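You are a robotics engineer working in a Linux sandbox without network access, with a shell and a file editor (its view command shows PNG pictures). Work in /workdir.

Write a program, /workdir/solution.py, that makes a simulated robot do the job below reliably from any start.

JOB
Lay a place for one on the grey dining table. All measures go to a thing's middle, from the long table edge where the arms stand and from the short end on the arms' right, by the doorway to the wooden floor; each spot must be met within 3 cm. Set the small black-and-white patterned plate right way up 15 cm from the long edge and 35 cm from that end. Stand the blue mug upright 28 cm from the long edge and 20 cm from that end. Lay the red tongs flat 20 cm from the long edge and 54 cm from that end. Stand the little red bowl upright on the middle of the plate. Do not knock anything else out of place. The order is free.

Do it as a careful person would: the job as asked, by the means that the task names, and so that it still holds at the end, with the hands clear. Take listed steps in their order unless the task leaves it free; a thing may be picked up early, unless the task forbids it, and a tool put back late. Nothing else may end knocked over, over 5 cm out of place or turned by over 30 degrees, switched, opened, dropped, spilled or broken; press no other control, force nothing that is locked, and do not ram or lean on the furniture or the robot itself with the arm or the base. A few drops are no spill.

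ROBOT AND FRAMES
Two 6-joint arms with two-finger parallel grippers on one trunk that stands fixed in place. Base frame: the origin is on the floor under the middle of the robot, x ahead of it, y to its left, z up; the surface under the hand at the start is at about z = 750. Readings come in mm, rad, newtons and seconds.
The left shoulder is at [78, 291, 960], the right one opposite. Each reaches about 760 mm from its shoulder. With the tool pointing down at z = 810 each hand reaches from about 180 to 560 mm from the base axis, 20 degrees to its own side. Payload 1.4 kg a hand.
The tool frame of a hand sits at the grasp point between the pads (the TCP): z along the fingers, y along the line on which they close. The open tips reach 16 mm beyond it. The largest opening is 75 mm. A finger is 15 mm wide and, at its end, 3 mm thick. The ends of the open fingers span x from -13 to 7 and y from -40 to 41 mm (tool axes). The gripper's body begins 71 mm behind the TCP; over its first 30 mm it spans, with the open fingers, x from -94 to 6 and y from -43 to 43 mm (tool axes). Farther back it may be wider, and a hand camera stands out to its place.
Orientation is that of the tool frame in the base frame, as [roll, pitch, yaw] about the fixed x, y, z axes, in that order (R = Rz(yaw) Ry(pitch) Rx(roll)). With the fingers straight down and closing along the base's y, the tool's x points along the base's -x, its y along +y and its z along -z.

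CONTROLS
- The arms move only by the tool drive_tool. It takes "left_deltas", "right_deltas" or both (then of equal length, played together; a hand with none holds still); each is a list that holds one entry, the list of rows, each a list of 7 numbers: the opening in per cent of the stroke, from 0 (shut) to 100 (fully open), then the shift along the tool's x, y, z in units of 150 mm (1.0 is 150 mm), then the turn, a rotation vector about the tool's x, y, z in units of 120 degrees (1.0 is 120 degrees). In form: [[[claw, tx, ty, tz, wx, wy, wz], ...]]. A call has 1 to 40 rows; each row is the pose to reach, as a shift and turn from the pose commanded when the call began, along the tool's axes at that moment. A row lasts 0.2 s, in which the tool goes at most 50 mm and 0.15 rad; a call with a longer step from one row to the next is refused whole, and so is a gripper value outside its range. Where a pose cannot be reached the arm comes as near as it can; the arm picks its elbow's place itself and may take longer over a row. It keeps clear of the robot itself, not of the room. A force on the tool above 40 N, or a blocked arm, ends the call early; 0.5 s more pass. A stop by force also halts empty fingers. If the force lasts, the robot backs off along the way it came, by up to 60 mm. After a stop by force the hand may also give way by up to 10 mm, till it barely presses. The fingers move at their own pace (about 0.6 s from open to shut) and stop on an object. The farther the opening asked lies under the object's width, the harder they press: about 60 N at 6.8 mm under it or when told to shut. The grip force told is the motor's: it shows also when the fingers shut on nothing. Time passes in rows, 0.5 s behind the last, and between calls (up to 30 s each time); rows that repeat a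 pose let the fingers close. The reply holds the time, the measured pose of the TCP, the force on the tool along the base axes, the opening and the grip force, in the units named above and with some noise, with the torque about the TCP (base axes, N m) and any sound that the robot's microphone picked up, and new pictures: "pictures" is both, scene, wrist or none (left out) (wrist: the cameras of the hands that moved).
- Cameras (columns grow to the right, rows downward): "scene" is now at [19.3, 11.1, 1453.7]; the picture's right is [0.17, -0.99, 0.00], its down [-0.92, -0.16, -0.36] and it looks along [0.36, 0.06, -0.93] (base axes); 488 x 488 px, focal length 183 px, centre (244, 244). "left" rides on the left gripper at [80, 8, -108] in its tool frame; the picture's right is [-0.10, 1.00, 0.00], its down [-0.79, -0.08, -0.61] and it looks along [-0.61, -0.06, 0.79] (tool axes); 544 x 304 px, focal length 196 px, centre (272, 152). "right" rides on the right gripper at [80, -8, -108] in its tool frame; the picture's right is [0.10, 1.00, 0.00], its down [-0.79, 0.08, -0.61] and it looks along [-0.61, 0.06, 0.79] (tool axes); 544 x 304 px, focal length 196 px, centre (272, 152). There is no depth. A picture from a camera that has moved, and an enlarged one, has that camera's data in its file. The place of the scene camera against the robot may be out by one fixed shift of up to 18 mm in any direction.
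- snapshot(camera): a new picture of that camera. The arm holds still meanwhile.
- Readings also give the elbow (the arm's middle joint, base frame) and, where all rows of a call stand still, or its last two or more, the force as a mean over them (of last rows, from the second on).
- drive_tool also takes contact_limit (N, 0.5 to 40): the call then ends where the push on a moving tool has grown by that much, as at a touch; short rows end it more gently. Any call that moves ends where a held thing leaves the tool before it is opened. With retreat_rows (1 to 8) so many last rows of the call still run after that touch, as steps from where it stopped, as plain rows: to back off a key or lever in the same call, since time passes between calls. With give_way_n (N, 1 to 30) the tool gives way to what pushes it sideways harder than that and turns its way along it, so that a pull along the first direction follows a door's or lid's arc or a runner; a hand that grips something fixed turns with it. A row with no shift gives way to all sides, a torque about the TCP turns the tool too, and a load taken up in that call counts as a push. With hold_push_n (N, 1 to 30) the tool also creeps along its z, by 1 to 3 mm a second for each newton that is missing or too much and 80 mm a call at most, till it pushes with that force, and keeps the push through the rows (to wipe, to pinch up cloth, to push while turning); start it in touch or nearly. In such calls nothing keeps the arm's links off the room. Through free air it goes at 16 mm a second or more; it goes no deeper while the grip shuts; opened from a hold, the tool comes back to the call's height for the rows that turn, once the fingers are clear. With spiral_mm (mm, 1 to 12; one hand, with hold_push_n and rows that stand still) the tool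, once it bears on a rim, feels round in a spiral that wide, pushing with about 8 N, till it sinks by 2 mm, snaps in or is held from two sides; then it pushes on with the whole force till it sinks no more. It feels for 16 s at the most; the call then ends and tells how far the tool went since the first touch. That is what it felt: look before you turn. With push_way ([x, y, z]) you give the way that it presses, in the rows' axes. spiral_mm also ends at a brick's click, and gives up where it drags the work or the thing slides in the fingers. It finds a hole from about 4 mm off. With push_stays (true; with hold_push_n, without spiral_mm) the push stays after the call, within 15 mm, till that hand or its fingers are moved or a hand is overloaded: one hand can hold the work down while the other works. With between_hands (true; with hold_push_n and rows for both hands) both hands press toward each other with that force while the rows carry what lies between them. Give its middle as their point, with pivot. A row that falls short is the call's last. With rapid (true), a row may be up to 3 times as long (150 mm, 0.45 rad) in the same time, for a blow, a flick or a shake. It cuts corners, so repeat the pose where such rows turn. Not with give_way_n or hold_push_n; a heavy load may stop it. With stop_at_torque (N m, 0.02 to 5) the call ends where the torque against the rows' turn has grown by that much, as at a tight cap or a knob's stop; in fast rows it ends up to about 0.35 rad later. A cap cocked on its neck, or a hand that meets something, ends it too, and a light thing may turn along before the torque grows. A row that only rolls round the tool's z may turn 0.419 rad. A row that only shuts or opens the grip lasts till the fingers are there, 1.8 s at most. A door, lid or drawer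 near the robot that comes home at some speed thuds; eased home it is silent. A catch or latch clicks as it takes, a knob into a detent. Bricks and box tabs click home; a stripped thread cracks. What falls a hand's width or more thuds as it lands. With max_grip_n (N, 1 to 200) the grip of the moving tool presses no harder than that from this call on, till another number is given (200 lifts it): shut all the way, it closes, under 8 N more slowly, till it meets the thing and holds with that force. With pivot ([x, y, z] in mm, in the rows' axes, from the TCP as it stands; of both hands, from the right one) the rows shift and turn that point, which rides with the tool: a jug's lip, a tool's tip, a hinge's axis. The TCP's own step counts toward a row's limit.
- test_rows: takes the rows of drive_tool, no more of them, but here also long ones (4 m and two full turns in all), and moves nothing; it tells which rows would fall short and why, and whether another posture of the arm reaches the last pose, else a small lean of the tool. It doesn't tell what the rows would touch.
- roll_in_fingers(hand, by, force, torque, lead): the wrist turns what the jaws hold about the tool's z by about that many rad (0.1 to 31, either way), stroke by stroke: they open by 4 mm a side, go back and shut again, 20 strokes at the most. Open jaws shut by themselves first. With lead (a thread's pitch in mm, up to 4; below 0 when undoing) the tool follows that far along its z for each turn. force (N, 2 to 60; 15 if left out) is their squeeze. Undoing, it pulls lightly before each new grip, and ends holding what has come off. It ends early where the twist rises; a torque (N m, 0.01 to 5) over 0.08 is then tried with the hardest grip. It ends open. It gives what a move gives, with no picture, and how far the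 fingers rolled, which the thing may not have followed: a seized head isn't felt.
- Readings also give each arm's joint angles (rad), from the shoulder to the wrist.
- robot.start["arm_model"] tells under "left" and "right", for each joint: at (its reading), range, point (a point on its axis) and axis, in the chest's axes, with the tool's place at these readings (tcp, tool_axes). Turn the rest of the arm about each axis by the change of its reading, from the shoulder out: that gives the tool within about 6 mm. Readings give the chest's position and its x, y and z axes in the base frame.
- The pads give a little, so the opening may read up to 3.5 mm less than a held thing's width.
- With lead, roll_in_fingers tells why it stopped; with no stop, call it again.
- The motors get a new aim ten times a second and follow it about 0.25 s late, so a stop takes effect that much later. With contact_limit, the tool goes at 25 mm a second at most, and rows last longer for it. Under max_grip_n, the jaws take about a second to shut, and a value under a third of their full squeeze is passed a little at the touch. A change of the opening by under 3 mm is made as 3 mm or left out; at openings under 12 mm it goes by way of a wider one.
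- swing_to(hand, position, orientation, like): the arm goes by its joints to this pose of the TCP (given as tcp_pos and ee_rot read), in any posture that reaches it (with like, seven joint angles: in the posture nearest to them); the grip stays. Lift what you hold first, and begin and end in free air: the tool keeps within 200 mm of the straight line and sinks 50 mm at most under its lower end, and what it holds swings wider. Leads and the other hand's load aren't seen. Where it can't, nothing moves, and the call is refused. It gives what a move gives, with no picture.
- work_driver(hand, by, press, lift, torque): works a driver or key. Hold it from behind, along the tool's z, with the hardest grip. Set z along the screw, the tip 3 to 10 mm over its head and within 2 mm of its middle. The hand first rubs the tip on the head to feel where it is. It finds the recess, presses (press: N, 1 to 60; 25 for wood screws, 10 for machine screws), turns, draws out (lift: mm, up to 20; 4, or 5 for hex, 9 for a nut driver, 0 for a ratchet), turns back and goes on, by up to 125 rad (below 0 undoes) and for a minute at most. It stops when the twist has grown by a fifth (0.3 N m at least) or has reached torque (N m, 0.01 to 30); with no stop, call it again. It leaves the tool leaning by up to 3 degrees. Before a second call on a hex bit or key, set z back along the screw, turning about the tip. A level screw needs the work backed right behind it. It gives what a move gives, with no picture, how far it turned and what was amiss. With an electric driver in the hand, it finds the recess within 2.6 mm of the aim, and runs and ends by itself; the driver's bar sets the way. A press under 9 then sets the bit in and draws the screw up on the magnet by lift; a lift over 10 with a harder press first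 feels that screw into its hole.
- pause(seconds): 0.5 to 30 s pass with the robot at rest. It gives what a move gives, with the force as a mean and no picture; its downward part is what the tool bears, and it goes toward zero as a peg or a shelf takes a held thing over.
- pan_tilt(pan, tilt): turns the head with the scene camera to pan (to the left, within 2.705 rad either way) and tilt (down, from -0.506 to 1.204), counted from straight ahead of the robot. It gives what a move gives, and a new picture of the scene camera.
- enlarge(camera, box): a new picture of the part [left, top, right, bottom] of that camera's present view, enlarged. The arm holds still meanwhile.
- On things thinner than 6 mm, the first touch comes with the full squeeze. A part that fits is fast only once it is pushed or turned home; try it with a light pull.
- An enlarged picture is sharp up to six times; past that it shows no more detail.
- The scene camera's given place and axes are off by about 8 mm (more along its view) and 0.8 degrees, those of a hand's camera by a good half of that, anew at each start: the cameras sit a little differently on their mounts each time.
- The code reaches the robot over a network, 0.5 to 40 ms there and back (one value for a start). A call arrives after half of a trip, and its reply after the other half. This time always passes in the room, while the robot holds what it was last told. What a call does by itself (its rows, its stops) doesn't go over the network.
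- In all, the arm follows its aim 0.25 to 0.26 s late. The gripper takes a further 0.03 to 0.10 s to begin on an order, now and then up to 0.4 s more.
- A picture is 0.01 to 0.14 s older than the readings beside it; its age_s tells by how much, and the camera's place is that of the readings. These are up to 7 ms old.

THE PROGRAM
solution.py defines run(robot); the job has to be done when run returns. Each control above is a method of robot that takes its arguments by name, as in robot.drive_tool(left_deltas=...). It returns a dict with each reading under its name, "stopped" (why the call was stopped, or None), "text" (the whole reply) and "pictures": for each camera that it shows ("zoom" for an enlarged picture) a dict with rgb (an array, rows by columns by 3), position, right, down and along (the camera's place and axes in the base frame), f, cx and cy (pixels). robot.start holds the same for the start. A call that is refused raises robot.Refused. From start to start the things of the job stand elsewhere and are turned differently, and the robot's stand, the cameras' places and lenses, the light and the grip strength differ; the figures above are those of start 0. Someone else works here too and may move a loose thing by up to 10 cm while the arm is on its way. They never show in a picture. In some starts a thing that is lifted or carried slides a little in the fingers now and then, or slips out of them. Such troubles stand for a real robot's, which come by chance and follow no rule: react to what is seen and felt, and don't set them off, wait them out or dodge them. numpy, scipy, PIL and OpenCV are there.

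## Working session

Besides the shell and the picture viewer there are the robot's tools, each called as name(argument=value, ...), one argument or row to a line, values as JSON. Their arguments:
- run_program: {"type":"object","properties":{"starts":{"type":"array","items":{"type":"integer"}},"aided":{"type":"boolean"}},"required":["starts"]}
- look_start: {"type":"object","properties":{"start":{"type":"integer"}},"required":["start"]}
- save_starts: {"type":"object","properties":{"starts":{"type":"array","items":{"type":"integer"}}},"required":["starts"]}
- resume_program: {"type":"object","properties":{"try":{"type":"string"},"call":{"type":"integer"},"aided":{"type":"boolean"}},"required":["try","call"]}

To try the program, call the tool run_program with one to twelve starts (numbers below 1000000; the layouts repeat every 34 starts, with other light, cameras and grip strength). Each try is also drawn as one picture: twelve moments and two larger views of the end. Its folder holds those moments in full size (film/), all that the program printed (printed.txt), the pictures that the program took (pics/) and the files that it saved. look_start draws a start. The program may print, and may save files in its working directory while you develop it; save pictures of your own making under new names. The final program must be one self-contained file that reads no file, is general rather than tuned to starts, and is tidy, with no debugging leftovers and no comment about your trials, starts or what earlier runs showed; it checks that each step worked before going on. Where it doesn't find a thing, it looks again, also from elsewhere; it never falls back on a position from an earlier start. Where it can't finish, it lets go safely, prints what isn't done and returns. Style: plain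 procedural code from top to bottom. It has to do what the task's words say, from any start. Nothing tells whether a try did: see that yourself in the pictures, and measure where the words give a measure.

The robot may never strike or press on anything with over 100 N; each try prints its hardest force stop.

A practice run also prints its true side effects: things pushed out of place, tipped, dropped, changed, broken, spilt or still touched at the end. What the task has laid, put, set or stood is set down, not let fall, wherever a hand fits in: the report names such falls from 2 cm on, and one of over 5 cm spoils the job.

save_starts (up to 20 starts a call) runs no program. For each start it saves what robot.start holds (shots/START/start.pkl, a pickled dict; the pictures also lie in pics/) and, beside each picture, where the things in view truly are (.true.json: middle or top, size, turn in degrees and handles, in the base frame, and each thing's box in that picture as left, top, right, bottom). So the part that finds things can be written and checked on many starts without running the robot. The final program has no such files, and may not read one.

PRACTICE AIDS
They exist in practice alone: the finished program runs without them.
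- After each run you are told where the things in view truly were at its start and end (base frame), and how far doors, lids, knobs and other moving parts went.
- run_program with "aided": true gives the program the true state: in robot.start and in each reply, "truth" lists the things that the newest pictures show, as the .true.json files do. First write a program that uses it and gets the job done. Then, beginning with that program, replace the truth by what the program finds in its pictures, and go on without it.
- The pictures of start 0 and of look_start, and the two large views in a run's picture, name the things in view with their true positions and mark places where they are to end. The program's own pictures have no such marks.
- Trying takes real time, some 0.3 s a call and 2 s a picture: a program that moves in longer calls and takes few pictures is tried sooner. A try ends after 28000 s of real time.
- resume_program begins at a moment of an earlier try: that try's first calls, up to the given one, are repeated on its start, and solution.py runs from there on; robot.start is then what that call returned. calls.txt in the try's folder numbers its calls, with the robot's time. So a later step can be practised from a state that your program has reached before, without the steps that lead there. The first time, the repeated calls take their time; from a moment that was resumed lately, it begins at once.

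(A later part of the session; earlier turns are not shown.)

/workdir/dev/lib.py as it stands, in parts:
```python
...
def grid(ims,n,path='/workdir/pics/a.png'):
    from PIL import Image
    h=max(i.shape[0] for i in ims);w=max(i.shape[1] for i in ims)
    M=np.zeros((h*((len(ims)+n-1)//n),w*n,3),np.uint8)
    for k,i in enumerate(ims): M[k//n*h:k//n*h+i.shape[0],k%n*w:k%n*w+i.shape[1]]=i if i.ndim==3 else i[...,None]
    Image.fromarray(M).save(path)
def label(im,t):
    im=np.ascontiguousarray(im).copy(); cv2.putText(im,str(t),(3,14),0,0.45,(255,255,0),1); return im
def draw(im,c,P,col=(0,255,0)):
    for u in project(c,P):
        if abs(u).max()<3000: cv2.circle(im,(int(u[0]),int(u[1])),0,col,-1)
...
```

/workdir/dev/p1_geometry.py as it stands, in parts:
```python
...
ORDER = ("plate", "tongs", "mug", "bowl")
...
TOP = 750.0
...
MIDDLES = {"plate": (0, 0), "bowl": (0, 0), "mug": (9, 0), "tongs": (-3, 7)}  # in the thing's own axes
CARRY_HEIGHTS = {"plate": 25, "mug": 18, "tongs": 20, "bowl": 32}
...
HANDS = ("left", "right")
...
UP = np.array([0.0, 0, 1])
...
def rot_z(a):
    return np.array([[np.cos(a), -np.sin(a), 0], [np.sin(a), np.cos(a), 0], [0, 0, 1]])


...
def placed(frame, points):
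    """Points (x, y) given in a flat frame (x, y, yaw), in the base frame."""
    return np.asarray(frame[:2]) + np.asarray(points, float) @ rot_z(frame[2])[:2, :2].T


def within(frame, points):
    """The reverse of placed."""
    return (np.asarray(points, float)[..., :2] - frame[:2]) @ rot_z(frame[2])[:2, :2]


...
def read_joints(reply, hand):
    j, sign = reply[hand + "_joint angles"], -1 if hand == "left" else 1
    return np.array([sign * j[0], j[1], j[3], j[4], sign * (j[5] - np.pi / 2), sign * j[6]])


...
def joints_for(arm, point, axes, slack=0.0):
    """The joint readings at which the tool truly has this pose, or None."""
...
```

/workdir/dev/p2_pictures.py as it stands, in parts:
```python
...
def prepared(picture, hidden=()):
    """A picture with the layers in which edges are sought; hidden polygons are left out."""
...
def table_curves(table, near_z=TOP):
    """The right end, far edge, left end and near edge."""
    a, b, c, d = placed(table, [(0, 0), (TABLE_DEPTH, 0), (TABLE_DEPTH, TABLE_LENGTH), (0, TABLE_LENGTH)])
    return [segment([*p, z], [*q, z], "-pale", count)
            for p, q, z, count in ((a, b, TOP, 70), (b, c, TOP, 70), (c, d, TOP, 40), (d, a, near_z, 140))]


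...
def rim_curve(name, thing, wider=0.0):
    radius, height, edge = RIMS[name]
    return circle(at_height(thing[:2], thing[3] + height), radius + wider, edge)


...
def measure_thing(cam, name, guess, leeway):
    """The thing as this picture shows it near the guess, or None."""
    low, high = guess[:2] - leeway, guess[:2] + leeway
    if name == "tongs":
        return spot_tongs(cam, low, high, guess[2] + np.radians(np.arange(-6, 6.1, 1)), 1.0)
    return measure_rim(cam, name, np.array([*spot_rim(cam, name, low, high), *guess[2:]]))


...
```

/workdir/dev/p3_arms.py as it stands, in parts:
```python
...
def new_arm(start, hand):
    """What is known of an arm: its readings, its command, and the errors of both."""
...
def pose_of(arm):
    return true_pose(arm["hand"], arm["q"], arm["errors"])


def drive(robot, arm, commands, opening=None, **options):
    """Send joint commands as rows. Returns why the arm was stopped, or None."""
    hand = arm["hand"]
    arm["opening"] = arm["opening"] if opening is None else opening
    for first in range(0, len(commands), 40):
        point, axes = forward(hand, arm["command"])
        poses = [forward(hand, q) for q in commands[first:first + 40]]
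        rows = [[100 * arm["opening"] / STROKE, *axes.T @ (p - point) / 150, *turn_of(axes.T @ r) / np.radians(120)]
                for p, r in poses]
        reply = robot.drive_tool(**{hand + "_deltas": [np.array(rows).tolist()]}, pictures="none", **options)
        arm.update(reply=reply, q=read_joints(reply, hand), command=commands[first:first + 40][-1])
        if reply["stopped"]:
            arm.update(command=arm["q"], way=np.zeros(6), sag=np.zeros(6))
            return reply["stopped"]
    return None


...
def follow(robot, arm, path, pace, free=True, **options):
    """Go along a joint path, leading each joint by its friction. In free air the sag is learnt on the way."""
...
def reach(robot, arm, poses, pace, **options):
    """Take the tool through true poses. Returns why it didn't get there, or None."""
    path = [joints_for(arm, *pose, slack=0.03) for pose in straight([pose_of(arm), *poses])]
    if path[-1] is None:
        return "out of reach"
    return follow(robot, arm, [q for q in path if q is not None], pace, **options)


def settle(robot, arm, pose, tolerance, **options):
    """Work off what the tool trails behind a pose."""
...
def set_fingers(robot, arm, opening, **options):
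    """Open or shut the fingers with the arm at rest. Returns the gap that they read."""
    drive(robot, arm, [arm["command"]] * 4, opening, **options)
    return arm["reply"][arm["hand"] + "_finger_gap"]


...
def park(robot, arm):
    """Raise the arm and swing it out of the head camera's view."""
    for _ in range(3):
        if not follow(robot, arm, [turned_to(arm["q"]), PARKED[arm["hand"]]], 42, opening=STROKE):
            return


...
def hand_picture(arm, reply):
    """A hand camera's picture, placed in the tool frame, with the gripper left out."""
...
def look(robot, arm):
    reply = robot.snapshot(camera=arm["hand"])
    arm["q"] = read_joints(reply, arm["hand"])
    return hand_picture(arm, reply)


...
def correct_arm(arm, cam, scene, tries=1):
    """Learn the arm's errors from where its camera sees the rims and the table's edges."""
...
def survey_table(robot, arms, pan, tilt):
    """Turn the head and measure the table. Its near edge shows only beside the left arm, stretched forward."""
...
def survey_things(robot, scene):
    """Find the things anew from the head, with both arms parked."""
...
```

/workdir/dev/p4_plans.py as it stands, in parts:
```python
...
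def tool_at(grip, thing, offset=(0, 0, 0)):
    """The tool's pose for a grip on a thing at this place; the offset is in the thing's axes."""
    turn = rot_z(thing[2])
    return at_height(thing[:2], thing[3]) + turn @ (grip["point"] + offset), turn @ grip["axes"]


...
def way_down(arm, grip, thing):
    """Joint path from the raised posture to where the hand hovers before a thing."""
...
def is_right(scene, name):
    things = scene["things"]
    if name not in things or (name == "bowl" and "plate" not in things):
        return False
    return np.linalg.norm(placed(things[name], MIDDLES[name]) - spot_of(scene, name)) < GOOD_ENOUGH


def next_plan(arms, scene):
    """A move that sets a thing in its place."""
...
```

```bash
cd /workdir; cat > dev/p5_job.py <<'E'
# ---------------------------------------------------------------- doing a move

def sight(robot, arm, scene, name, tries=1):
    """The thing as the hand's camera sees it; None if it is no longer where it was."""
    view = correct_arm(arm, look(robot, arm), scene, tries)
    return measure_thing(view, name, scene["things"][name], 12)


def take(robot, scene, plan):
    """Grip a thing and lift it. Returns what went wrong, or None."""
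    arm, name, grip = plan["arm"], plan["name"], plan["grip"]
    thing = scene["things"][name]
    stop = follow(robot, arm, way_down(arm, grip, thing)[:2], 42, opening=grip["opening"])
    if stop:
        return stop
    sight(robot, arm, scene, name, tries=10)
    stop = reach(robot, arm, [tool_at(grip, thing, grip["way"][-1])], 25)
    if stop:
        return stop
    seen = sight(robot, arm, scene, name, tries=3)
    if seen is None:
        return "it is no longer there"
    poses = [tool_at(grip, seen, offset) for offset in (*grip["way"][::-1], np.zeros(3))]
    for pose in poses:
        stop = (reach(robot, arm, [pose], 10) if pose is not poses[0] else None) or settle(robot, arm, pose, 1.5)
        if stop:
            return stop
    look(robot, arm)
    set_fingers(robot, arm, 0)
    look(robot, arm)
    lifted = tool_at(grip, np.r_[seen[:3], TOP + CARRY_HEIGHTS[name]])
    stop = reach(robot, arm, [lifted], 8) or settle(robot, arm, lifted, 4)
    look(robot, arm)
    return stop


def put(robot, scene, plan):
    arm, name, grip, goal = plan["arm"], plan["name"], plan["grip"], plan["route"][-1]
    poses = [tool_at(grip, np.r_[place[:3], TOP + CARRY_HEIGHTS[name]]) for place in plan["route"]]
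    stop = reach(robot, arm, poses, 18) or settle(robot, arm, poses[-1], 3)
    look(robot, arm)
    if stop:
        return stop
    return reach(robot, arm, [tool_at(grip, goal, -2 * UP)], 5, free=False)


def let_go(robot, plan):
    arm, grip = plan["arm"], plan["grip"]
    set_fingers(robot, arm, grip["opening"])
    point, axes = pose_of(arm)
    turn = axes @ grip["axes"].T
    heading = rot_z(np.arctan2(turn[1, 0] - turn[0, 1], turn[0, 0] + turn[1, 1]))
    reach(robot, arm, [(point + heading @ offset, axes) for offset in grip["way"]], 12, free=False)
    high = joints_for(arm, point + heading @ grip["way"][-1] + 70 * UP, axes)
    if high is not None:
        follow(robot, arm, [high], 25)
    park(robot, arm)


def run(robot):
    arms = {hand: new_arm(robot.start, hand) for hand in HANDS}
    first_looks = [(arm, arm["q"], hand_picture(arm, robot.start)) for arm in arms.values()]
    park(robot, arms["right"])
    scene = survey_table(robot, arms, 0.2, 1.05)
    survey_things(robot, scene)
    for arm, q, cam in first_looks:
        now, arm["q"] = arm["q"], q
        correct_arm(arm, cam, scene, 20)
        arm["q"] = now
    for _ in range(6):
        plan = next_plan(arms, scene)
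        if plan is None:
            break
        trouble = take(robot, scene, plan) or put(robot, scene, plan)
        print(plan["name"], trouble or "set down")
        let_go(robot, plan)
        survey_things(robot, scene)
    print("Not done:", [name for name in ORDER if not is_right(scene, name)])
E
cat > dev/debug.py <<'E'


# ================================================================ development only
import pickle
np.set_printoptions(precision=1, suppress=True, linewidth=200)
LOG = []
_NAMES = {'plate': 'side plate', 'bowl': 'ramekin', 'mug': 'mug', 'tongs': 'tongs'}
_STATE = {'truth': {}}


def _wrap(name, after):
    inner = globals()[name]

    def outer(*a, **k):
        r = inner(*a, **k)
        after(r, *a, **k)
        return r
    globals()[name] = outer


def _light(cam):
    return {k: cam[k] for k in ('rgb', 'position', 'right', 'down', 'along', 'f', 'cx', 'cy', 'clear')}


def _tr(reply):
    for t in reply.get('truth') or []:
        _STATE['truth'][t['name']] = t


def _drive(r, robot, arm, commands, opening=None, **o):
    rep, h = arm['reply'], arm['hand']
    p, R = pose_of(arm)
    print(f"   drive {h[0]} t={rep['time']:.1f} n={len(commands)} tcp={p} lag={np.degrees(commands[-1] - arm['q'])} F={np.array(rep[h + '_ft_force'])} gap={rep[h + '_finger_gap']} gf={rep[h + '_grip_force']}", o or '', ('STOP ' + str(r)) if r else '')
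    extra = [l for l in rep['text'].splitlines() if not l.startswith(('left_', 'right_', 'time', 'chest', 'head', 'truth'))]
    if extra and (r or any('sound' in l or 'heard' in l for l in extra)):
        print('     text:', ' / '.join(extra)[:400])


def _look(r, robot, arm):
    LOG.append(dict(tag='look', hand=arm['hand'], q=arm['q'].copy(), errors=arm['errors'].copy(), cov=arm['cov'].copy(), cam=_light(r), gap=arm['reply'][arm['hand'] + '_finger_gap']))
    print('  look', len(LOG) - 1)


def _correct(r, arm, cam, scene, *a, **k):
    print('  errors', arm['hand'][0], np.degrees(arm['errors'][:6]), arm['errors'][6:], 'hits', _STATE['fit']['hits'], 'of', _STATE['fit']['seen'], 'strain %.1f' % _STATE['fit']['strain'], 'tcp', pose_of(arm)[0])
    LOG.append(dict(tag='corrected', hand=arm['hand'], cam=_light(r), table=scene['table'], things=dict(scene['things'])))


def _survey(r, robot, scene, *a, **k):
    print('survey', {n: np.r_[within(scene['table'], placed(t, MIDDLES[n])), np.degrees(t[2])] for n, t in scene['things'].items()})
    LOG.append(dict(tag='survey', table=scene['table'], things=dict(scene['things'])))


def _plan(p, arms, things, name, *a, **k):
    if p:
        z = p['grip']['axes'][:, 2]
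        print(f"PLAN {name} {p['arm']['hand']} lean {np.degrees(np.arccos(-z[2])):.0f} from {things[name]} to {p['route'][-1]} n={len(p['route'])}")


_wrap('drive', _drive)
_wrap('look', _look)
_wrap('fit_curves', lambda r, *a, **k: _STATE.update(fit=r))
_wrap('correct_arm', _correct)
_wrap('survey_things', _survey)
_wrap('plan_move', _plan)
_wrap('head_view', lambda r, *a, **k: LOG.append(dict(tag='head', cam=_light(r))))
_wrap('sight', lambda r, robot, arm, scene, name, *a, **k: print('  sight', name, None if r is None else r - scene['things'][name]))
_run = run


def run(robot):
    try:
        _run(robot)
    finally:
        pickle.dump(LOG, open('log.pkl', 'wb'))
E
cat > mk.sh <<'E'
#!/bin/bash
cd /workdir; cat dev/p1_geometry.py dev/p2_pictures.py dev/p3_arms.py dev/p4_plans.py dev/p5_job.py > final.py
if [ "$1" = final ]; then cp final.py solution.py; else cat final.py dev/debug.py $1 > solution.py; fi
python -m py_compile solution.py; wc -l solution.py
E
chmod +x mk.sh; ./mk.sh
```

```text
967 solution.py
```

run_program(
  starts=[4,7],
)

```text
start 4: the program crashed; ended at 17 s after 14 calls; force stops 0; side effects: none; picture: runs/008_start4/film.png
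truly, at the start (base frame, mm): side plate middle [480.0, 150.0, 758.0], turned 0.0 degrees; dining table middle [688.0, 340.0, 375.0], turned 0.0 degrees; mug middle [461.0, -252.0, 797.0], turned 0.0 degrees; tongs middle [504.0, 310.0, 765.0], turned 0.0 degrees; ramekin middle [645.0, 92.0, 773.0], turned 98.0 degrees
truly, at the end (base frame, mm): side plate middle [480.0, 150.0, 758.0], turned 0.0 degrees; dining table middle [688.0, 340.0, 375.0], turned 0.0 degrees; mug middle [461.0, -252.0, 797.0], turned 0.0 degrees; tongs middle [504.0, 310.0, 765.0], turned 0.0 degrees; ramekin middle [645.0, 92.0, 773.0], turned 98.0 degrees
   drive r t=3.3 n=13 tcp=[ 280.9 -391.7 1032.7] lag=[-0.3  0.2 -0.6  0.1 -0.3 -0.3] F=[-0.6  1.2 -3.3] gap=74.9 gf=0.1  
   drive l t=5.2 n=7 tcp=[478.9 234.1 966.7] lag=[ 0.5  0.5 -0.7  0.1  0.2  0.5] F=[-8.1 -0.1 -3.1] gap=74.9 gf=0.0  
   drive l t=9.9 n=15 tcp=[ 244.3  457.5 1034.4] lag=[ 0.4 -0.5  0.2  0.4  0.2  0.2] F=[3.1 1.2 1.8] gap=74.9 gf=0.0  
survey {'plate': array([260.2, 490.6,   0. ]), 'tongs': array([280.5, 642.8,   0. ]), 'mug': array([216.4,  93.2, 144. ]), 'bowl': array([425.8, 432.8,   0. ])}
  errors l [-0.4 -0.   0.5 -1.  -0.5  4.7] [  6.1 -12.6   0.5] hits [68 23 19 20 19] of [79 54 80 31 19] strain 8.2 tcp [364.2 152.8 952.9]
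  errors r [-0.2 -0.1  0.4 -1.7  0.4  1.4] [  2.3 -14.9   1.2] hits [48 26  0 16 13] of [56 61  0 25 24] strain 4.3 tcp [326.7 -90.1 953.7]
PLAN plate right lean 65 from [485.2 134.3   0.  750. ] to [373.6  -5.1  -0.  750. ] n=10
   drive r t=16.7 n=20 tcp=[428.9  52.5 880.4] lag=[-0.3  0.7  0.4 -0.7 -0.7  0.5] F=[-0.3  0.6  1.9] gap=26.4 gf=0.1  
Traceback (most recent call last):
  File "solution.py", line 965, in run
    _run(robot)
    ~~~~^^^^^^^
  File "solution.py", line 888, in run
    trouble = take(robot, scene, plan) or put(robot, scene, plan)
              ~~~~^^^^^^^^^^^^^^^^^^^^
  File "solution.py", line 830, in take
    sight(robot, arm, scene, name, tries=10)
    ~~~~~^^^^^^^^^^^^^^^^^^^^^^^^^^^^^^^^^^^
  File "solution.py", line 907, in outer
    r = inner(*a, **k)
  File "solution.py", line 819, in sight
    view = correct_arm(arm, look(robot, arm), scene, tries)
                            ~~~~^^^^^^^^^^^^
  File "solution.py", line 907, in outer
    r = inner(*a, **k)
  File "solution.py", line 556, in look
    arm["q"] = read_joints(reply, arm["hand"])
               ~~~~~~~~~~~^^^^^^^^^^^^^^^^^^^^
  File "solution.py", line 123, in read_joints
    j, sign = reply[hand + "_joint angles"], -1 if hand == "left" else 1
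              ~~~~~^^^^^^^^^^^^^^^^^^^^^^^^
KeyError: 'right_joint angles'

start 7: the program crashed; ended at 16 s after 14 calls; force stops 0; side effects: none; picture: runs/008_start7/film.png
truly, at the start (base frame, mm): side plate middle [343.0, 91.0, 758.0], turned 85.0 degrees; dining table middle [638.0, 290.0, 375.0], turned 0.0 degrees; mug middle [415.0, -359.0, 797.0], turned 0.0 degrees; tongs middle [430.0, 363.0, 765.0], turned 0.0 degrees; ramekin middle [607.0, -86.0, 773.0], turned -177.0 degrees
truly, at the end (base frame, mm): side plate middle [343.0, 91.0, 758.0], turned 85.0 degrees; dining table middle [638.0, 290.0, 375.0], turned 0.0 degrees; mug middle [415.0, -359.0, 797.0], turned 0.0 degrees; tongs middle [430.0, 363.0, 765.0], turned 0.0 degrees; ramekin middle [607.0, -86.0, 773.0], turned -177.0 degrees
   drive r t=3.1 n=12 tcp=[ 284.7 -395.7 1035.8] lag=[-0.3 -0.2 -0.3  0.2 -0.3 -0.4] F=[ 2.4 -0.1  0.3] gap=75.0 gf=0.1  
   drive l t=5.4 n=9 tcp=[478.4 239.1 966.7] lag=[ 0.1  0.9 -1.4  0.4  0.   0.3] F=[-4.8 -0.1 -1.8] gap=75.0 gf=0.1  
   drive l t=10.2 n=15 tcp=[ 248.3  452.7 1036.2] lag=[ 0.5 -0.4  0.2  0.1  0.2  0. ] F=[1.6 0.8 0.8] gap=75.0 gf=0.0  
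survey {'plate': array([172.8, 477.9,   0. ]), 'tongs': array([254.5, 741.5,   0. ]), 'mug': array([235.7,  31.2,   0. ]), 'bowl': array([436.6, 302.6,   0. ])}
  errors l [ 0.1  0.1  0.9  2.7 -1.3 -1.8] [-4.7  2.4  0.6] hits [69  0  0 32  7] of [80  0  0 34 11] strain 5.1 tcp [314.3 118.4 953.6]
  errors r [ 0.1 -0.   0.5 -0.8  1.6 -0.1] [-8.3  3.6 -0.7] hits [65 32 37 13 11] of [80 80 80 24 18] strain 2.6 tcp [ 300.7 -125.4  951.3]
PLAN plate left lean 65 from [334.5  94.7   0.  750. ] to [311.3 -33.1  -0.  750. ] n=8
   drive l t=16.1 n=16 tcp=[328.3 199.9 880.8] lag=[-0.   1.1  0.2 -0.2  0.9  0.4] F=[-0.7  0.   1.4] gap=25.6 gf=0.0  
Traceback (most recent call last):
  File "solution.py", line 965, in run
    _run(robot)
    ~~~~^^^^^^^
  File "solution.py", line 888, in run
    trouble = take(robot, scene, plan) or put(robot, scene, plan)
              ~~~~^^^^^^^^^^^^^^^^^^^^
  File "solution.py", line 830, in take
    sight(robot, arm, scene, name, tries=10)
    ~~~~~^^^^^^^^^^^^^^^^^^^^^^^^^^^^^^^^^^^
  File "solution.py", line 907, in outer
    r = inner(*a, **k)
  File "solution.py", line 819, in sight
    view = correct_arm(arm, look(robot, arm), scene, tries)
                            ~~~~^^^^^^^^^^^^
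  File "solution.py", line 907, in outer
    r = inner(*a, **k)
  File "solution.py", line 556, in look
    arm["q"] = read_joints(reply, arm["hand"])
               ~~~~~~~~~~~^^^^^^^^^^^^^^^^^^^^
  File "solution.py", line 123, in read_joints
    j, sign = reply[hand + "_joint angles"], -1 if hand == "left" else 1
              ~~~~~^^^^^^^^^^^^^^^^^^^^^^^^
KeyError: 'left_joint angles'
```

```bash
cd /workdir; python - <<'E'
s=open('dev/p3_arms.py').read()
s=s.replace('''def drive(robot, arm, commands, opening=None, **options):''','''def drive(robot, arm, commands, opening=None, pictures="none", **options):''')
s=s.replace('''[np.array(rows).tolist()]}, pictures="none", **options)''','''[np.array(rows).tolist()]}, pictures=pictures, **options)''')
s=s.replace('''    reply = robot.snapshot(camera=arm["hand"])
    arm["q"] = read_joints(reply, arm["hand"])
    return hand_picture(arm, reply)''','''    drive(robot, arm, [arm["command"]], pictures="wrist")
    return hand_picture(arm, arm["reply"])''')
open('dev/p3_arms.py','w').write(s)
E
./mk.sh
cat > dev/t0.py <<'E'
exec(open('/workdir/dev/lib.py').read())
L=pickle.load(open('/workdir/runs/008_start4/log.pkl','rb'))
H=[l for l in L if l['tag']=='head']
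c=prepared(H[6]['cam'])
grid([c['rgb'],np.uint8(np.clip(c['blue']*200,0,255))],2)
E
python dev/t0.py
```

```text
966 solution.py
```

View /workdir/pics/a.png

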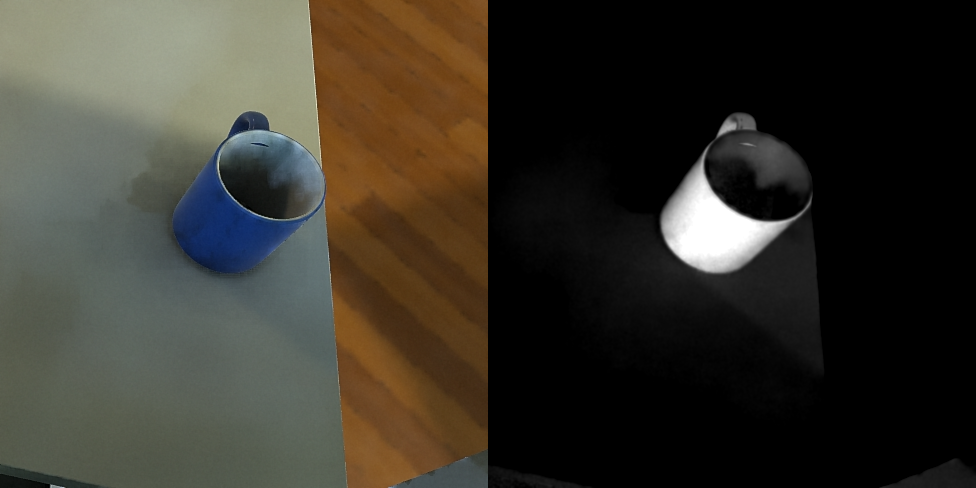

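run_program(
  starts=[4,7],
)

```text
start 4: the program ran to its end; ended at 175 s after 122 calls; force stops 0; side effects: none; picture: runs/009_start4/film.png
truly, at the start (base frame, mm): side plate middle [480.0, 150.0, 758.0], turned 0.0 degrees; dining table middle [688.0, 340.0, 375.0], turned 0.0 degrees; mug middle [461.0, -252.0, 797.0], turned 0.0 degrees; tongs middle [504.0, 310.0, 765.0], turned 0.0 degrees; ramekin middle [645.0, 92.0, 773.0], turned 98.0 degrees
truly, at the end (base frame, mm): side plate middle [373.0, 16.0, 758.0], turned -3.0 degrees; dining table middle [688.0, 340.0, 375.0], turned 0.0 degrees; mug middle [520.0, -142.0, 797.0], turned 11.0 degrees; tongs middle [428.0, 209.0, 765.0], turned 2.0 degrees; ramekin middle [382.0, 15.0, 778.0], turned 97.0 degrees
6 -0.  -0.1  0.4] F=[ 3.2 -1.2 -2.3] gap=39.9 gf=0.0  
   drive l t=142.2 n=4 tcp=[667.8 112.6 848.7] lag=[-0.  -1.  -0.1 -0.3 -0.1  0. ] F=[ 0.6  0.4 -2.3] gap=39.9 gf=0.1  
   drive l t=144.5 n=9 tcp=[671.2 111.7 799.4] lag=[ 0.   1.  -0.  -0.2 -0.1 -0.3] F=[ 0.1 -0.3  2. ] gap=39.9 gf=0.1  
   drive l t=146.0 n=5 tcp=[667.6 111.  787.8] lag=[ 0.1  0.9 -0.4  0.2 -0.  -0. ] F=[-4.7  1.5  1.2] gap=39.9 gf=0.0  
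   drive l t=147.3 n=4 tcp=[668.8 112.9 790.8] lag=[ 0.3  0.1 -0.4 -0.  -0.   0.7] F=[-6.7  1.3 -0.1] gap=39.9 gf=0.0  
   drive l t=148.0 n=1 tcp=[668.8 112.9 790.8] lag=[ 0.3  0.1 -0.4 -0.  -0.   0.7] F=[-6.6  1.3  0.1] gap=39.9 gf=0.0 {'pictures': 'wrist'} 
  look 55
   drive l t=149.7 n=4 tcp=[669.2 111.6 791.8] lag=[ 0.2  0.1 -0.4  0.2 -0.9  0.4] F=[-3.2 -0.3  1.2] gap=6.3 gf=56.1  
   drive l t=150.4 n=1 tcp=[669.2 111.6 791.8] lag=[ 0.2  0.1 -0.4  0.2 -0.9  0.4] F=[-2.3 -0.5  1.1] gap=6.3 gf=55.7 {'pictures': 'wrist'} 
  look 56
   drive l t=152.3 n=7 tcp=[660.3 116.  799. ] lag=[ 0.1 -2.2 -1.  -0.4 -0.1 -0.1] F=[ 2.2 -1.1 -5.7] gap=6.3 gf=56.0  
   drive l t=154.2 n=7 tcp=[667.1 113.2 821.8] lag=[ 0.  -2.1 -1.  -1.6  0.6 -0.3] F=[ 3.9 -0.8 -4.6] gap=6.3 gf=56.2  
   drive l t=155.0 n=1 tcp=[666.9 112.6 821.8] lag=[ 0.1 -2.1 -1.  -1.6  0.6 -0.3] F=[ 1.  -0.7 -4.1] gap=6.3 gf=55.6 {'pictures': 'wrist'} 
  look 57
   drive l t=159.3 n=19 tcp=[396.4  39.7 826.7] lag=[-0.1 -1.2 -0.1 -2.1  0.  -0.6] F=[ 3.8 -1.2 -3.4] gap=6.3 gf=55.7  
   drive l t=160.6 n=4 tcp=[394.5  38.  821.5] lag=[-0.2  0.  -0.5 -1.4  0.3 -0.4] F=[-0.5  1.4  0.2] gap=6.3 gf=56.2  
   drive l t=161.3 n=1 tcp=[394.5  38.  821.5] lag=[-0.2  0.  -0.5 -1.4  0.3 -0.4] F=[-0.5  0.4 -0.1] gap=6.3 gf=55.7 {'pictures': 'wrist'} 
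  look 58
   drive l t=163.6 n=9 tcp=[400.9  33.7 800.6] lag=[-0.1  0.8  0.  -1.  -0.6  0.2] F=[-1.9  1.2  2.8] gap=6.3 gf=56.3  
bowl set down
   drive l t=165.1 n=4 tcp=[402.7  33.4 801.7] lag=[-0.3  0.8 -0.1 -0.3 -0.6  0. ] F=[-1.8  1.3  2.9] gap=40.3 gf=0.0  
   drive l t=167.4 n=9 tcp=[411.1  26.9 873.3] lag=[-0.2 -0.8 -0.4  0.4 -0.5  0.1] F=[ 0.6  0.  -2.5] gap=40.3 gf=0.1  
   drive l t=169.1 n=6 tcp=[410.   28.7 945.4] lag=[-0.2 -0.6 -0.3  0.1 -0.1 -0.1] F=[ 0.3  0.3 -2.6] gap=40.3 gf=0.0  
   drive l t=173.7 n=20 tcp=[ 252.5  446.9 1035.6] lag=[-0.  -0.3  0.1  0.2  0.4 -0.1] F=[ 0.6  0.7 -1.5] gap=74.9 gf=0.0  
survey {'plate': array([153.1, 356.1,   0. ]), 'mug': array([275. , 197.9, 156. ]), 'bowl': array([163.2, 355.4,   0. ])}
Not done: ['tongs']

start 7: the program ran to its end; ended at 187 s after 137 calls; force stops 0; side effects: none; picture: runs/009_start7/film.png
truly, at the start (base frame, mm): side plate middle [343.0, 91.0, 758.0], turned 85.0 degrees; dining table middle [638.0, 290.0, 375.0], turned 0.0 degrees; mug middle [415.0, -359.0, 797.0], turned 0.0 degrees; tongs middle [430.0, 363.0, 765.0], turned 0.0 degrees; ramekin middle [607.0, -86.0, 773.0], turned -177.0 degrees
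truly, at the end (base frame, mm): side plate middle [318.0, -40.0, 758.0], turned 83.0 degrees; dining table middle [638.0, 290.0, 375.0], turned 0.0 degrees; mug middle [451.0, -196.0, 797.0], turned -11.0 degrees; tongs middle [372.0, 158.0, 765.0], turned -3.0 degrees; ramekin middle [607.0, -86.0, 773.0], turned -177.0 degrees
rive r t=156.7 n=4 tcp=[ 370.  -317.1  898.5] lag=[-0.3 -0.7  0.5 -0.4 -0.2 -0.3] F=[ 3.5  0.6 -0.2] gap=40.0 gf=0.0  
   drive r t=158.0 n=4 tcp=[ 369.1 -320.9  897.2] lag=[-0.2  0.3 -0.2  0.2  0.1 -0. ] F=[-3.5  0.6 -0.8] gap=40.0 gf=0.1  
   drive r t=159.3 n=4 tcp=[ 368.3 -316.2  896.8] lag=[-0.  -0.4  0.1 -0.2 -0.2 -0. ] F=[-0.3 -0.7 -0.5] gap=40.0 gf=0.0  
   drive r t=161.7 n=9 tcp=[ 369.7 -319.7  838.1] lag=[ 0.   0.4  0.5 -0.3  0.3 -0.3] F=[ 0.2 -0.3  1.2] gap=40.0 gf=0.0  
   drive r t=162.4 n=1 tcp=[ 369.3 -319.7  837.9] lag=[ 0.   0.4  0.4 -0.3  0.3 -0.3] F=[ 0.3 -0.6  1.3] gap=40.0 gf=0.1 {'pictures': 'wrist'} 
  look 72
   drive r t=164.0 n=4 tcp=[ 369.3 -320.3  837.3] lag=[ 0.1  0.2  0.4 -0.2  0.3 -0.3] F=[0.  0.1 2.2] gap=5.7 gf=52.0  
   drive r t=164.7 n=1 tcp=[ 369.3 -320.3  837.3] lag=[ 0.1  0.2  0.4 -0.2  0.3 -0.3] F=[-1.2  0.1  2.3] gap=5.7 gf=52.0 {'pictures': 'wrist'} 
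  look 73
   drive r t=166.4 n=6 tcp=[ 362.9 -314.8  851.3] lag=[ 0.1 -1.4 -0.8 -0.3  0.2  0. ] F=[-0.5 -0.3 -4.3] gap=5.7 gf=52.5  
   drive r t=168.0 n=5 tcp=[ 369.3 -321.2  857. ] lag=[-0.1 -1.3 -0.6 -1.3  0.6 -0.3] F=[ 2.1  0.1 -4.4] gap=5.7 gf=51.8  
   drive r t=168.7 n=1 tcp=[ 369.3 -321.2  857. ] lag=[-0.1 -1.3 -0.6 -1.3  0.6 -0.3] F=[ 0.6  0.1 -3.9] gap=5.7 gf=52.2 {'pictures': 'wrist'} 
  look 74
   drive r t=171.8 n=13 tcp=[ 412.4 -146.1  853.4] lag=[ 0.1 -0.2 -1.  -0.1  1.1 -0.1] F=[-3.4 -2.4 -3.7] gap=5.4 gf=52.3  
   drive r t=173.2 n=4 tcp=[ 414.7 -150.2  855.9] lag=[-0.2 -1.  -0.7 -0.5  1.2 -0.6] F=[-2.3 -1.1 -4. ] gap=5.4 gf=52.1  
   drive r t=173.9 n=1 tcp=[ 414.9 -150.1  856.6] lag=[-0.2 -0.9 -0.7 -0.5  1.2 -0.6] F=[-2.6 -1.  -4.3] gap=5.4 gf=52.4 {'pictures': 'wrist'} 
  look 75
   drive r t=176.0 n=8 tcp=[ 414.6 -149.1  839. ] lag=[-0.1 -0.2  0.7 -1.9  1.1 -0.2] F=[-0.3  0.4  2.5] gap=5.4 gf=52.4  
mug set down
   drive r t=178.4 n=4 tcp=[ 413.6 -149.3  838.9] lag=[-0.1 -0.2  0.7 -2.1  1.1 -0.2] F=[ 0.4 -0.2 -0.2] gap=40.4 gf=0.1  
   drive r t=180.7 n=9 tcp=[ 420.8 -150.2  906.6] lag=[ 0.1 -0.9 -0.1  0.2  0.3 -0.1] F=[-0.6  0.8 -1.6] gap=40.4 gf=0.0  
   drive r t=182.5 n=6 tcp=[ 418.6 -148.7  977. ] lag=[ 0.1 -0.7 -0.3  0.4 -0.2  0. ] F=[-4.4 -1.6 -3.6] gap=40.4 gf=0.1  
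   drive r t=185.6 n=13 tcp=[ 271.5 -387.5 1032.5] lag=[-0.5 -0.  -0.2  0.  -0.2 -0.4] F=[2.8 0.8 1.2] gap=75.0 gf=0.1  
survey {'plate': array([148.4, 347. ,   0. ]), 'mug': array([255.2, 201. , 148. ]), 'bowl': array([436.7, 302.5,   0. ])}
Not done: ['tongs', 'mug', 'bowl']
```

```bash
cd /workdir; cut -c1-170 runs/009_start4/printed.txt | grep -v "pictures" | sed -n 4,75p
```

```text
survey {'plate': array([260.1, 490.5,   0. ]), 'tongs': array([280.5, 642.8,   0. ]), 'mug': array([216.2,  93.2, 144. ]), 'bowl': array([425.8, 432.7,   0. ])}
  errors l [-0.4 -0.   0.5 -0.9 -0.5  4.7] [  6.2 -12.6   0.5] hits [65 23 20 20 19] of [79 54 80 31 19] strain 8.3 tcp [364.3 152.8 953. ]
  errors r [-0.2 -0.1  0.4 -1.7  0.4  1.5] [  2.2 -14.7   1.2] hits [51 24  0 14 13] of [56 61  0 25 24] strain 4.2 tcp [326.7 -89.9 953.7]
PLAN plate right lean 65 from [485.2 134.3   0.  750. ] to [373.7  -5.   -0.  750. ] n=10
   drive r t=16.6 n=20 tcp=[428.8  52.8 879.7] lag=[-0.4  0.5  0.4 -0.6 -0.7  0.2] F=[0.5 0.7 1.1] gap=26.4 gf=0.0  
  look 11
  errors r [-0.4  0.   0.4 -1.4  0.4  1. ] [  0.8 -15.9  -0.6] hits [67  0  6  0 27] of [80  0 39  0 36] strain 4.2 tcp [429.2  51.1 876.1]
  sight plate [0.7 0.5 0.  0. ]
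   drive r t=19.1 n=6 tcp=[430.7  45.3 812.6] lag=[-0.2  0.6 -0.2 -1.  -0.3  0.2] F=[-3.1 -1.4  1.7] gap=26.4 gf=0.0  
  look 13
  errors r [-0.4  0.   0.4 -1.3  0.6  0.8] [  0.  -15.7  -1.1] hits [47  0  0  0 32] of [68  0  0  0 33] strain 0.6 tcp [430.8  45.9 811.4]
  sight plate [0.4 0.2 0.  0. ]
   drive r t=21.2 n=4 tcp=[426.4  46.8 811.4] lag=[ 0.4 -0.1  0.1 -0.1  0.4  0.2] F=[ 1.7  0.1 -0.5] gap=26.4 gf=0.1  
   drive r t=22.5 n=4 tcp=[428.7  48.3 811.3] lag=[ 0.4 -0.8 -0.5  0.2  0.7  0.2] F=[-0.9 -0.8 -2.5] gap=26.4 gf=0.0  
   drive r t=24.4 n=7 tcp=[427.8  51.2 774.1] lag=[ 0.   0.6 -0.4 -0.4 -0.1 -0.1] F=[-1.9 -1.2  2.8] gap=26.4 gf=0.1  
   drive r t=25.7 n=4 tcp=[428.   49.  772.1] lag=[-0.4  0.5  0.2  0.  -0.4 -0.2] F=[0.9 1.4 1.7] gap=26.4 gf=0.0  
   drive r t=27.6 n=7 tcp=[444.1  73.8 771.4] lag=[ 0.2  0.6 -0.7  1.   0.2  0.2] F=[-3.  -2.2  2.5] gap=26.4 gf=0.0  
   drive r t=28.9 n=4 tcp=[444.2  76.8 772.5] lag=[ 0.2  0.6 -0.4  0.5  0.   0.2] F=[-3.3 -2.4  2.9] gap=26.4 gf=0.1  
  look 15
   drive r t=31.1 n=4 tcp=[443.3  75.6 769.2] lag=[ 0.2  0.6 -0.4 -0.5 -0.2  0.2] F=[-0.3 -2.   1.5] gap=3.6 gf=56.6  
  look 16
   drive r t=33.8 n=7 tcp=[434.6  68.2 776. ] lag=[ 0.  -1.5 -0.5 -1.6 -0.5  0.2] F=[ 3.4  1.3 -4.1] gap=3.6 gf=55.8  
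   drive r t=35.5 n=6 tcp=[445.6  75.8 796.4] lag=[ 0.2 -1.7 -0.9 -2.8 -0.7  0.3] F=[-0.1  0.6 -3.3] gap=3.6 gf=56.2  
  look 17
   drive r t=39.3 n=13 tcp=[333.1 -61.8 798.1] lag=[-0.2 -1.3  0.2 -3.  -1.2  0. ] F=[ 0.5  1.2 -4.7] gap=3.3 gf=56.0  
  look 18
   drive r t=42.3 n=9 tcp=[332.2 -63.3 770.8] lag=[-0.1  0.2 -0.6 -2.8 -1.1  0.9] F=[ 0.1 -0.4  1.9] gap=3.3 gf=56.4  
plate set down
   drive r t=44.2 n=4 tcp=[334.6 -62.  775. ] lag=[-0.1  0.2 -0.6 -1.5 -1.   0.8] F=[-0.9  0.2  0.4] gap=26.4 gf=0.4  
   drive r t=46.8 n=10 tcp=[322.4 -87.9 826.5] lag=[ 0.1 -0.1  0.3 -0.5  0.   0. ] F=[ 0.2  0.8 -6. ] gap=26.4 gf=0.1  
   drive r t=48.5 n=6 tcp=[319.3 -88.  895.3] lag=[ 0.2 -0.2 -0.1  0.1  0.4  0.1] F=[ 1.9  0.3 -2.3] gap=26.4 gf=0.1  
   drive r t=52.4 n=17 tcp=[ 285.5 -413.2 1038.5] lag=[-0.2  0.2  0.1 -0.3  0.3 -0.2] F=[ 1.8 -0.2  1. ] gap=74.9 gf=0.0  
survey {'plate': array([153.1, 356.1,   0. ]), 'tongs': array([280.5, 642.8,   0. ]), 'mug': array([216.4,  93.2, 144. ]), 'bowl': array([425.7, 432.7,   0. ])}
PLAN tongs left lean 15 from [510.1 279.4   0.  750. ] to [428.5 177.5  -0.  750. ] n=8
   drive l t=56.8 n=14 tcp=[475.6 276.1 909. ] lag=[-0.1  0.1  0.2 -0.2  0.1 -0.1] F=[4.7 0.4 1.7] gap=74.9 gf=0.0  
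  look 25
  errors l [-0.6  0.   0.5 -0.8 -0.2  4.5] [  6.3 -12.5   0.2] hits [17  0 18 29 27] of [18  0 51 35 39] strain 1.3 tcp [475.7 274.9 908.5]
  sight tongs [-1.  0.  0.  0.]
   drive l t=59.5 n=6 tcp=[468.  281.  837.7] lag=[ 0.1  0.2  1.1 -0.6 -0.3  0.4] F=[0.1 0.1 1.9] gap=74.9 gf=0.0  
  look 27
  errors l [-0.6  0.   0.6 -0.9 -0.   4.5] [  6.1 -12.8   0.1] hits [ 0  0 14 27 11] of [ 0  0 33 30 15] strain 0.5 tcp [467.7 280.6 837.6]
  sight tongs [0. 1. 0. 0.]
   drive l t=61.6 n=4 tcp=[468.6 281.1 836.6] lag=[ 0.2  0.2  0.2 -0.3  0.1  0.1] F=[-3.7 -1.8 -0.1] gap=74.9 gf=0.1  
   drive l t=62.9 n=4 tcp=[468.8 280.7 837. ] lag=[-0.   0.3 -0.6  0.6  0.1  0.1] F=[-2.5 -0.3  0.6] gap=74.9 gf=0.1  
   drive l t=65.4 n=10 tcp=[470.4 279.  774.7] lag=[ 0.2  0.6  0.3 -0.2  0.1  0.2] F=[-0.1  0.4  2.6] gap=74.9 gf=0.1  
   drive l t=66.7 n=4 tcp=[467.8 280.9 771.6] lag=[ 0.3  0.6  0.  -0.2  0.   0.2] F=[-2.7 -1.7  1. ] gap=74.9 gf=0.0  
   drive l t=68.0 n=4 tcp=[472.2 280.6 773.3] lag=[ 0.   0.4 -0.3 -0.3 -0.4  0.2] F=[-3.7 -0.3  0.2] gap=74.9 gf=0.0  
   drive l t=69.3 n=4 tcp=[468.4 281.4 771. ] lag=[ 0.  -0.3  0.3 -0.1 -0.2  0.2] F=[ 2.5 -0.9 -2. ] gap=74.9 gf=0.0  
  look 29
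   drive l t=72.2 n=4 tcp=[467.9 281.4 770.9] lag=[ 0.  -0.3  0.3 -0.2 -0.2  0.2] F=[-0.7  0.   0. ] gap=12.2 gf=51.0  
  look 30
   drive l t=74.6 n=6 tcp=[465.1 278.4 789.1] lag=[ 0.2 -1.5 -0.5 -0.3  0.4  0.1] F=[ 1.5 -0.2 -3.6] gap=12.2 gf=51.0  
   drive l t=76.1 n=5 tcp=[472.  282.1 794.5] lag=[ 0.3 -1.3  0.1 -0.7 -0.1 -0.3] F=[ 7.4  0.5 -2.2] gap=12.2 gf=51.0  
  look 31
   drive l t=79.5 n=11 tcp=[385.4 178.5 793.8] lag=[-0.3 -1.   0.3 -1.3 -0.6 -0.2] F=[ 3.6 -0.7 -3.2] gap=12.2 gf=50.5  
   drive l t=80.8 n=4 tcp=[387.3 177.4 792.2] lag=[-0.1  0.3 -0.4 -1.1 -0.4  0.2] F=[-2.   1.7 -0.4] gap=12.2 gf=51.3  
  look 32
   drive l t=83.7 n=8 tcp=[389.6 178.2 771.5] lag=[ 0.3  0.4  0.  -0.9 -0.2  0.1] F=[ 0.1 -0.8  1.9] gap=12.2 gf=50.5  
tongs set down
   drive l t=85.3 n=4 tcp=[392.2 177.5 771.4] lag=[ 0.3  0.4 -0.1 -0.1 -0.1  0.3] F=[0.1 0.  1.4] gap=74.9 gf=0.1  
   drive l t=87.7 n=9 tcp=[397.5 176.4 838.4] lag=[ 0.2 -0.7 -0.8  0.7 -0.3 -0.1] F=[-2.1  1.  -1.9] gap=74.9 gf=0.1  
   drive l t=89.4 n=6 tcp=[398.4 176.8 909.9] lag=[-0.1 -0.9 -0.1  0.1 -0.3 -0.3] F=[ 1.   0.4 -2.3] gap=74.9 gf=0.0  
   drive l t=92.7 n=14 tcp=[ 252.8  443.  1035.8] lag=[ 0.5 -0.1 -0.4  0.2  0.2  0.6] F=[ 0.5 -0.5 -0.6] gap=74.9 gf=0.0  
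survey {'plate': array([153. , 356.1,   0. ]), 'mug': array([216.2,  93.2, 144. ]), 'bowl': array([425.7, 432.7,   0. ])}
PLAN mug right lean 15 from [ 444.5 -267.7    2.5  750. ] to [ 509.9 -160.9    2.6  750. ] n=8
   drive r t=96.6 n=11 tcp=[ 443.  -301.3  959.1] lag=[-0.3  0.4 -0.4 -0.2 -0.5 -0.8] F=[-5.1 -0.5 -2.2] gap=39.9 gf=0.0  
  look 38
  errors r [-0.5 -0.   0.1 -1.4 -0.4  1.1] [  1.1 -15.1  -0.3] hits [40 34 24 17 40] of [45 80 80 21 51] strain 6.6 tcp [ 444.2 -301.   960.3]
  sight mug [-0.  -0.3  0.   0. ]
   drive r t=99.2 n=6 tcp=[ 442.8 -308.2  898. ] lag=[-0.3  0.1  0.9 -0.6  0.2 -0.4] F=[0.4 1.  1.3] gap=39.9 gf=0.1  
  look 40
  errors r [-0.5 -0.   0.1 -1.4 -0.5  1. ] [  0.9 -13.4   1. ] hits [33 29 30 13 28] of [40 73 80 16 29] strain 2.6 tcp [ 442.7 -306.4  899.3]
```

View /workdir/runs/009_start4/film.png

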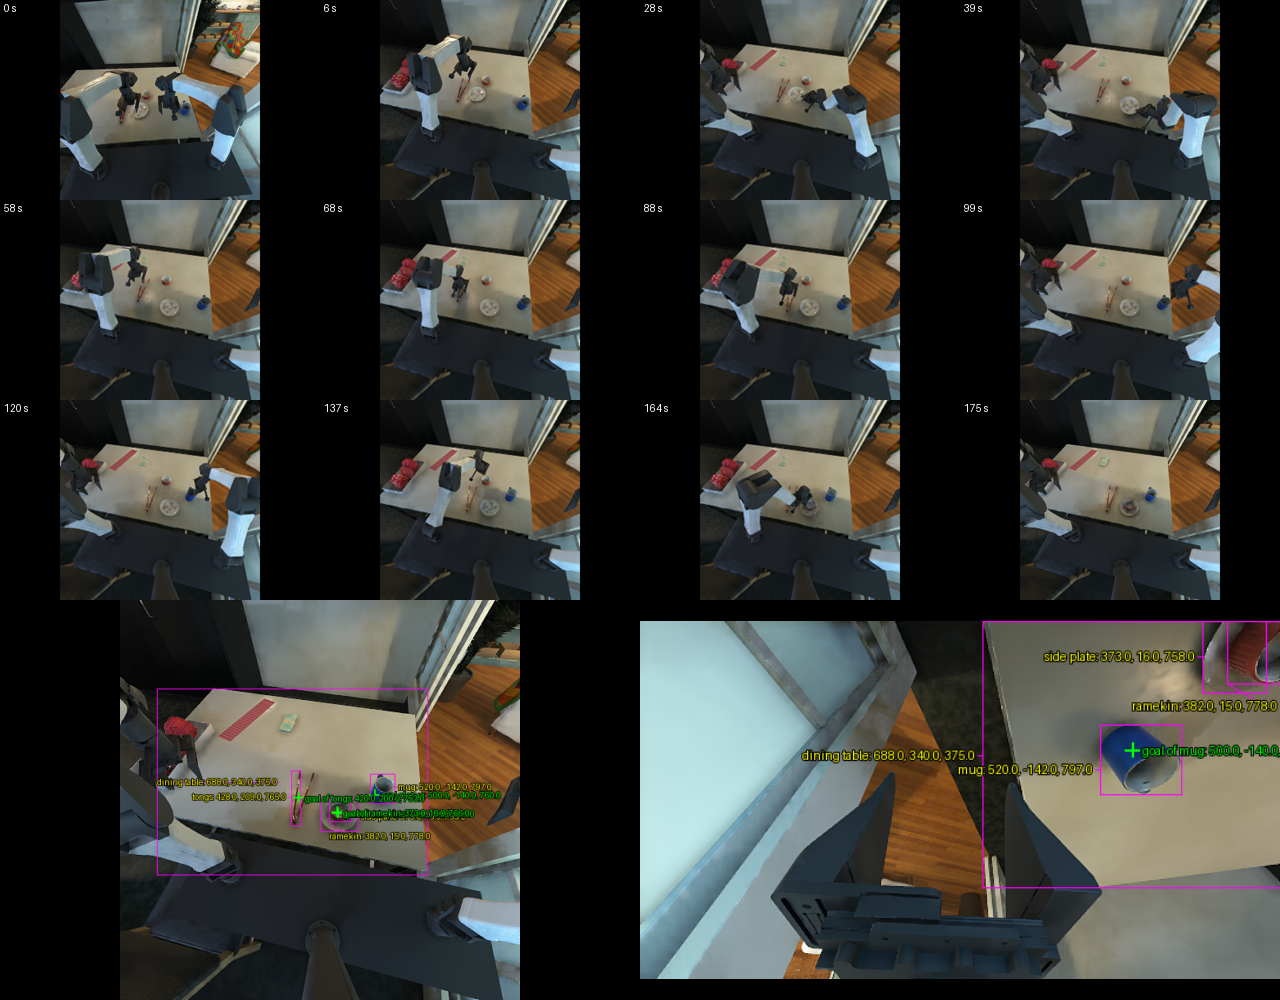

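```bash
cd /workdir; cat > dev/show.py <<'E'
import sys
exec(open('/workdir/dev/lib.py').read())
L=pickle.load(open(glob.glob(f'/workdir/runs/{sys.argv[1]}/log.pkl')[0],'rb'))
if len(sys.argv)<3:
    print([(i,l['tag'][:4]) for i,l in enumerate(L)]); sys.exit()
ims=[]
for i in map(int,sys.argv[3:]):
    l=L[i]; c=l['cam']; im=c['rgb'].copy()
    if l['tag']=='corrected':
        for n,t in l['things'].items():
            if n in RIMS: draw(im,c,rim_curve(n,t)[0])
        for cv in table_curves(l['table'])[:2]: draw(im,c,cv[0])
    if l['tag']=='look':
        e=cv2.morphologyEx(c['clear'],cv2.MORPH_GRADIENT,np.ones((2,2),np.uint8))>0; im[e]=(0,160,160)
    if im.shape[0]>400: im=cv2.resize(im,(380,380),interpolation=cv2.INTER_AREA)
    ims.append(label(im,i))
grid(ims,int(sys.argv[2]))
E
python dev/show.py 009_start4;  python dev/show.py 009_start4 3 15 16 18 29 30 32 56 57 58
```

```text
[(0, 'head'), (1, 'head'), (2, 'head'), (3, 'head'), (4, 'head'), (5, 'head'), (6, 'head'), (7, 'head'), (8, 'surv'), (9, 'corr'), (10, 'corr'), (11, 'look'), (12, 'corr'), (13, 'look'), (14, 'corr'), (15, 'look'), (16, 'look'), (17, 'look'), (18, 'look'), (19, 'head'), (20, 'head'), (21, 'head'), (22, 'head'), (23, 'head'), (24, 'surv'), (25, 'look'), (26, 'corr'), (27, 'look'), (28, 'corr'), (29, 'look'), (30, 'look'), (31, 'look'), (32, 'look'), (33, 'head'), (34, 'head'), (35, 'head'), (36, 'head'), (37, 'surv'), (38, 'look'), (39, 'corr'), (40, 'look'), (41, 'corr'), (42, 'look'), (43, 'look'), (44, 'look'), (45, 'look'), (46, 'head'), (47, 'head'), (48, 'head'), (49, 'head'), (50, 'surv'), (51, 'look'), (52, 'corr'), (53, 'look'), (54, 'corr'), (55, 'look'), (56, 'look'), (57, 'look'), (58, 'look'), (59, 'head'), (60, 'head'), (61, 'head'), (62, 'head'), (63, 'surv')]
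```

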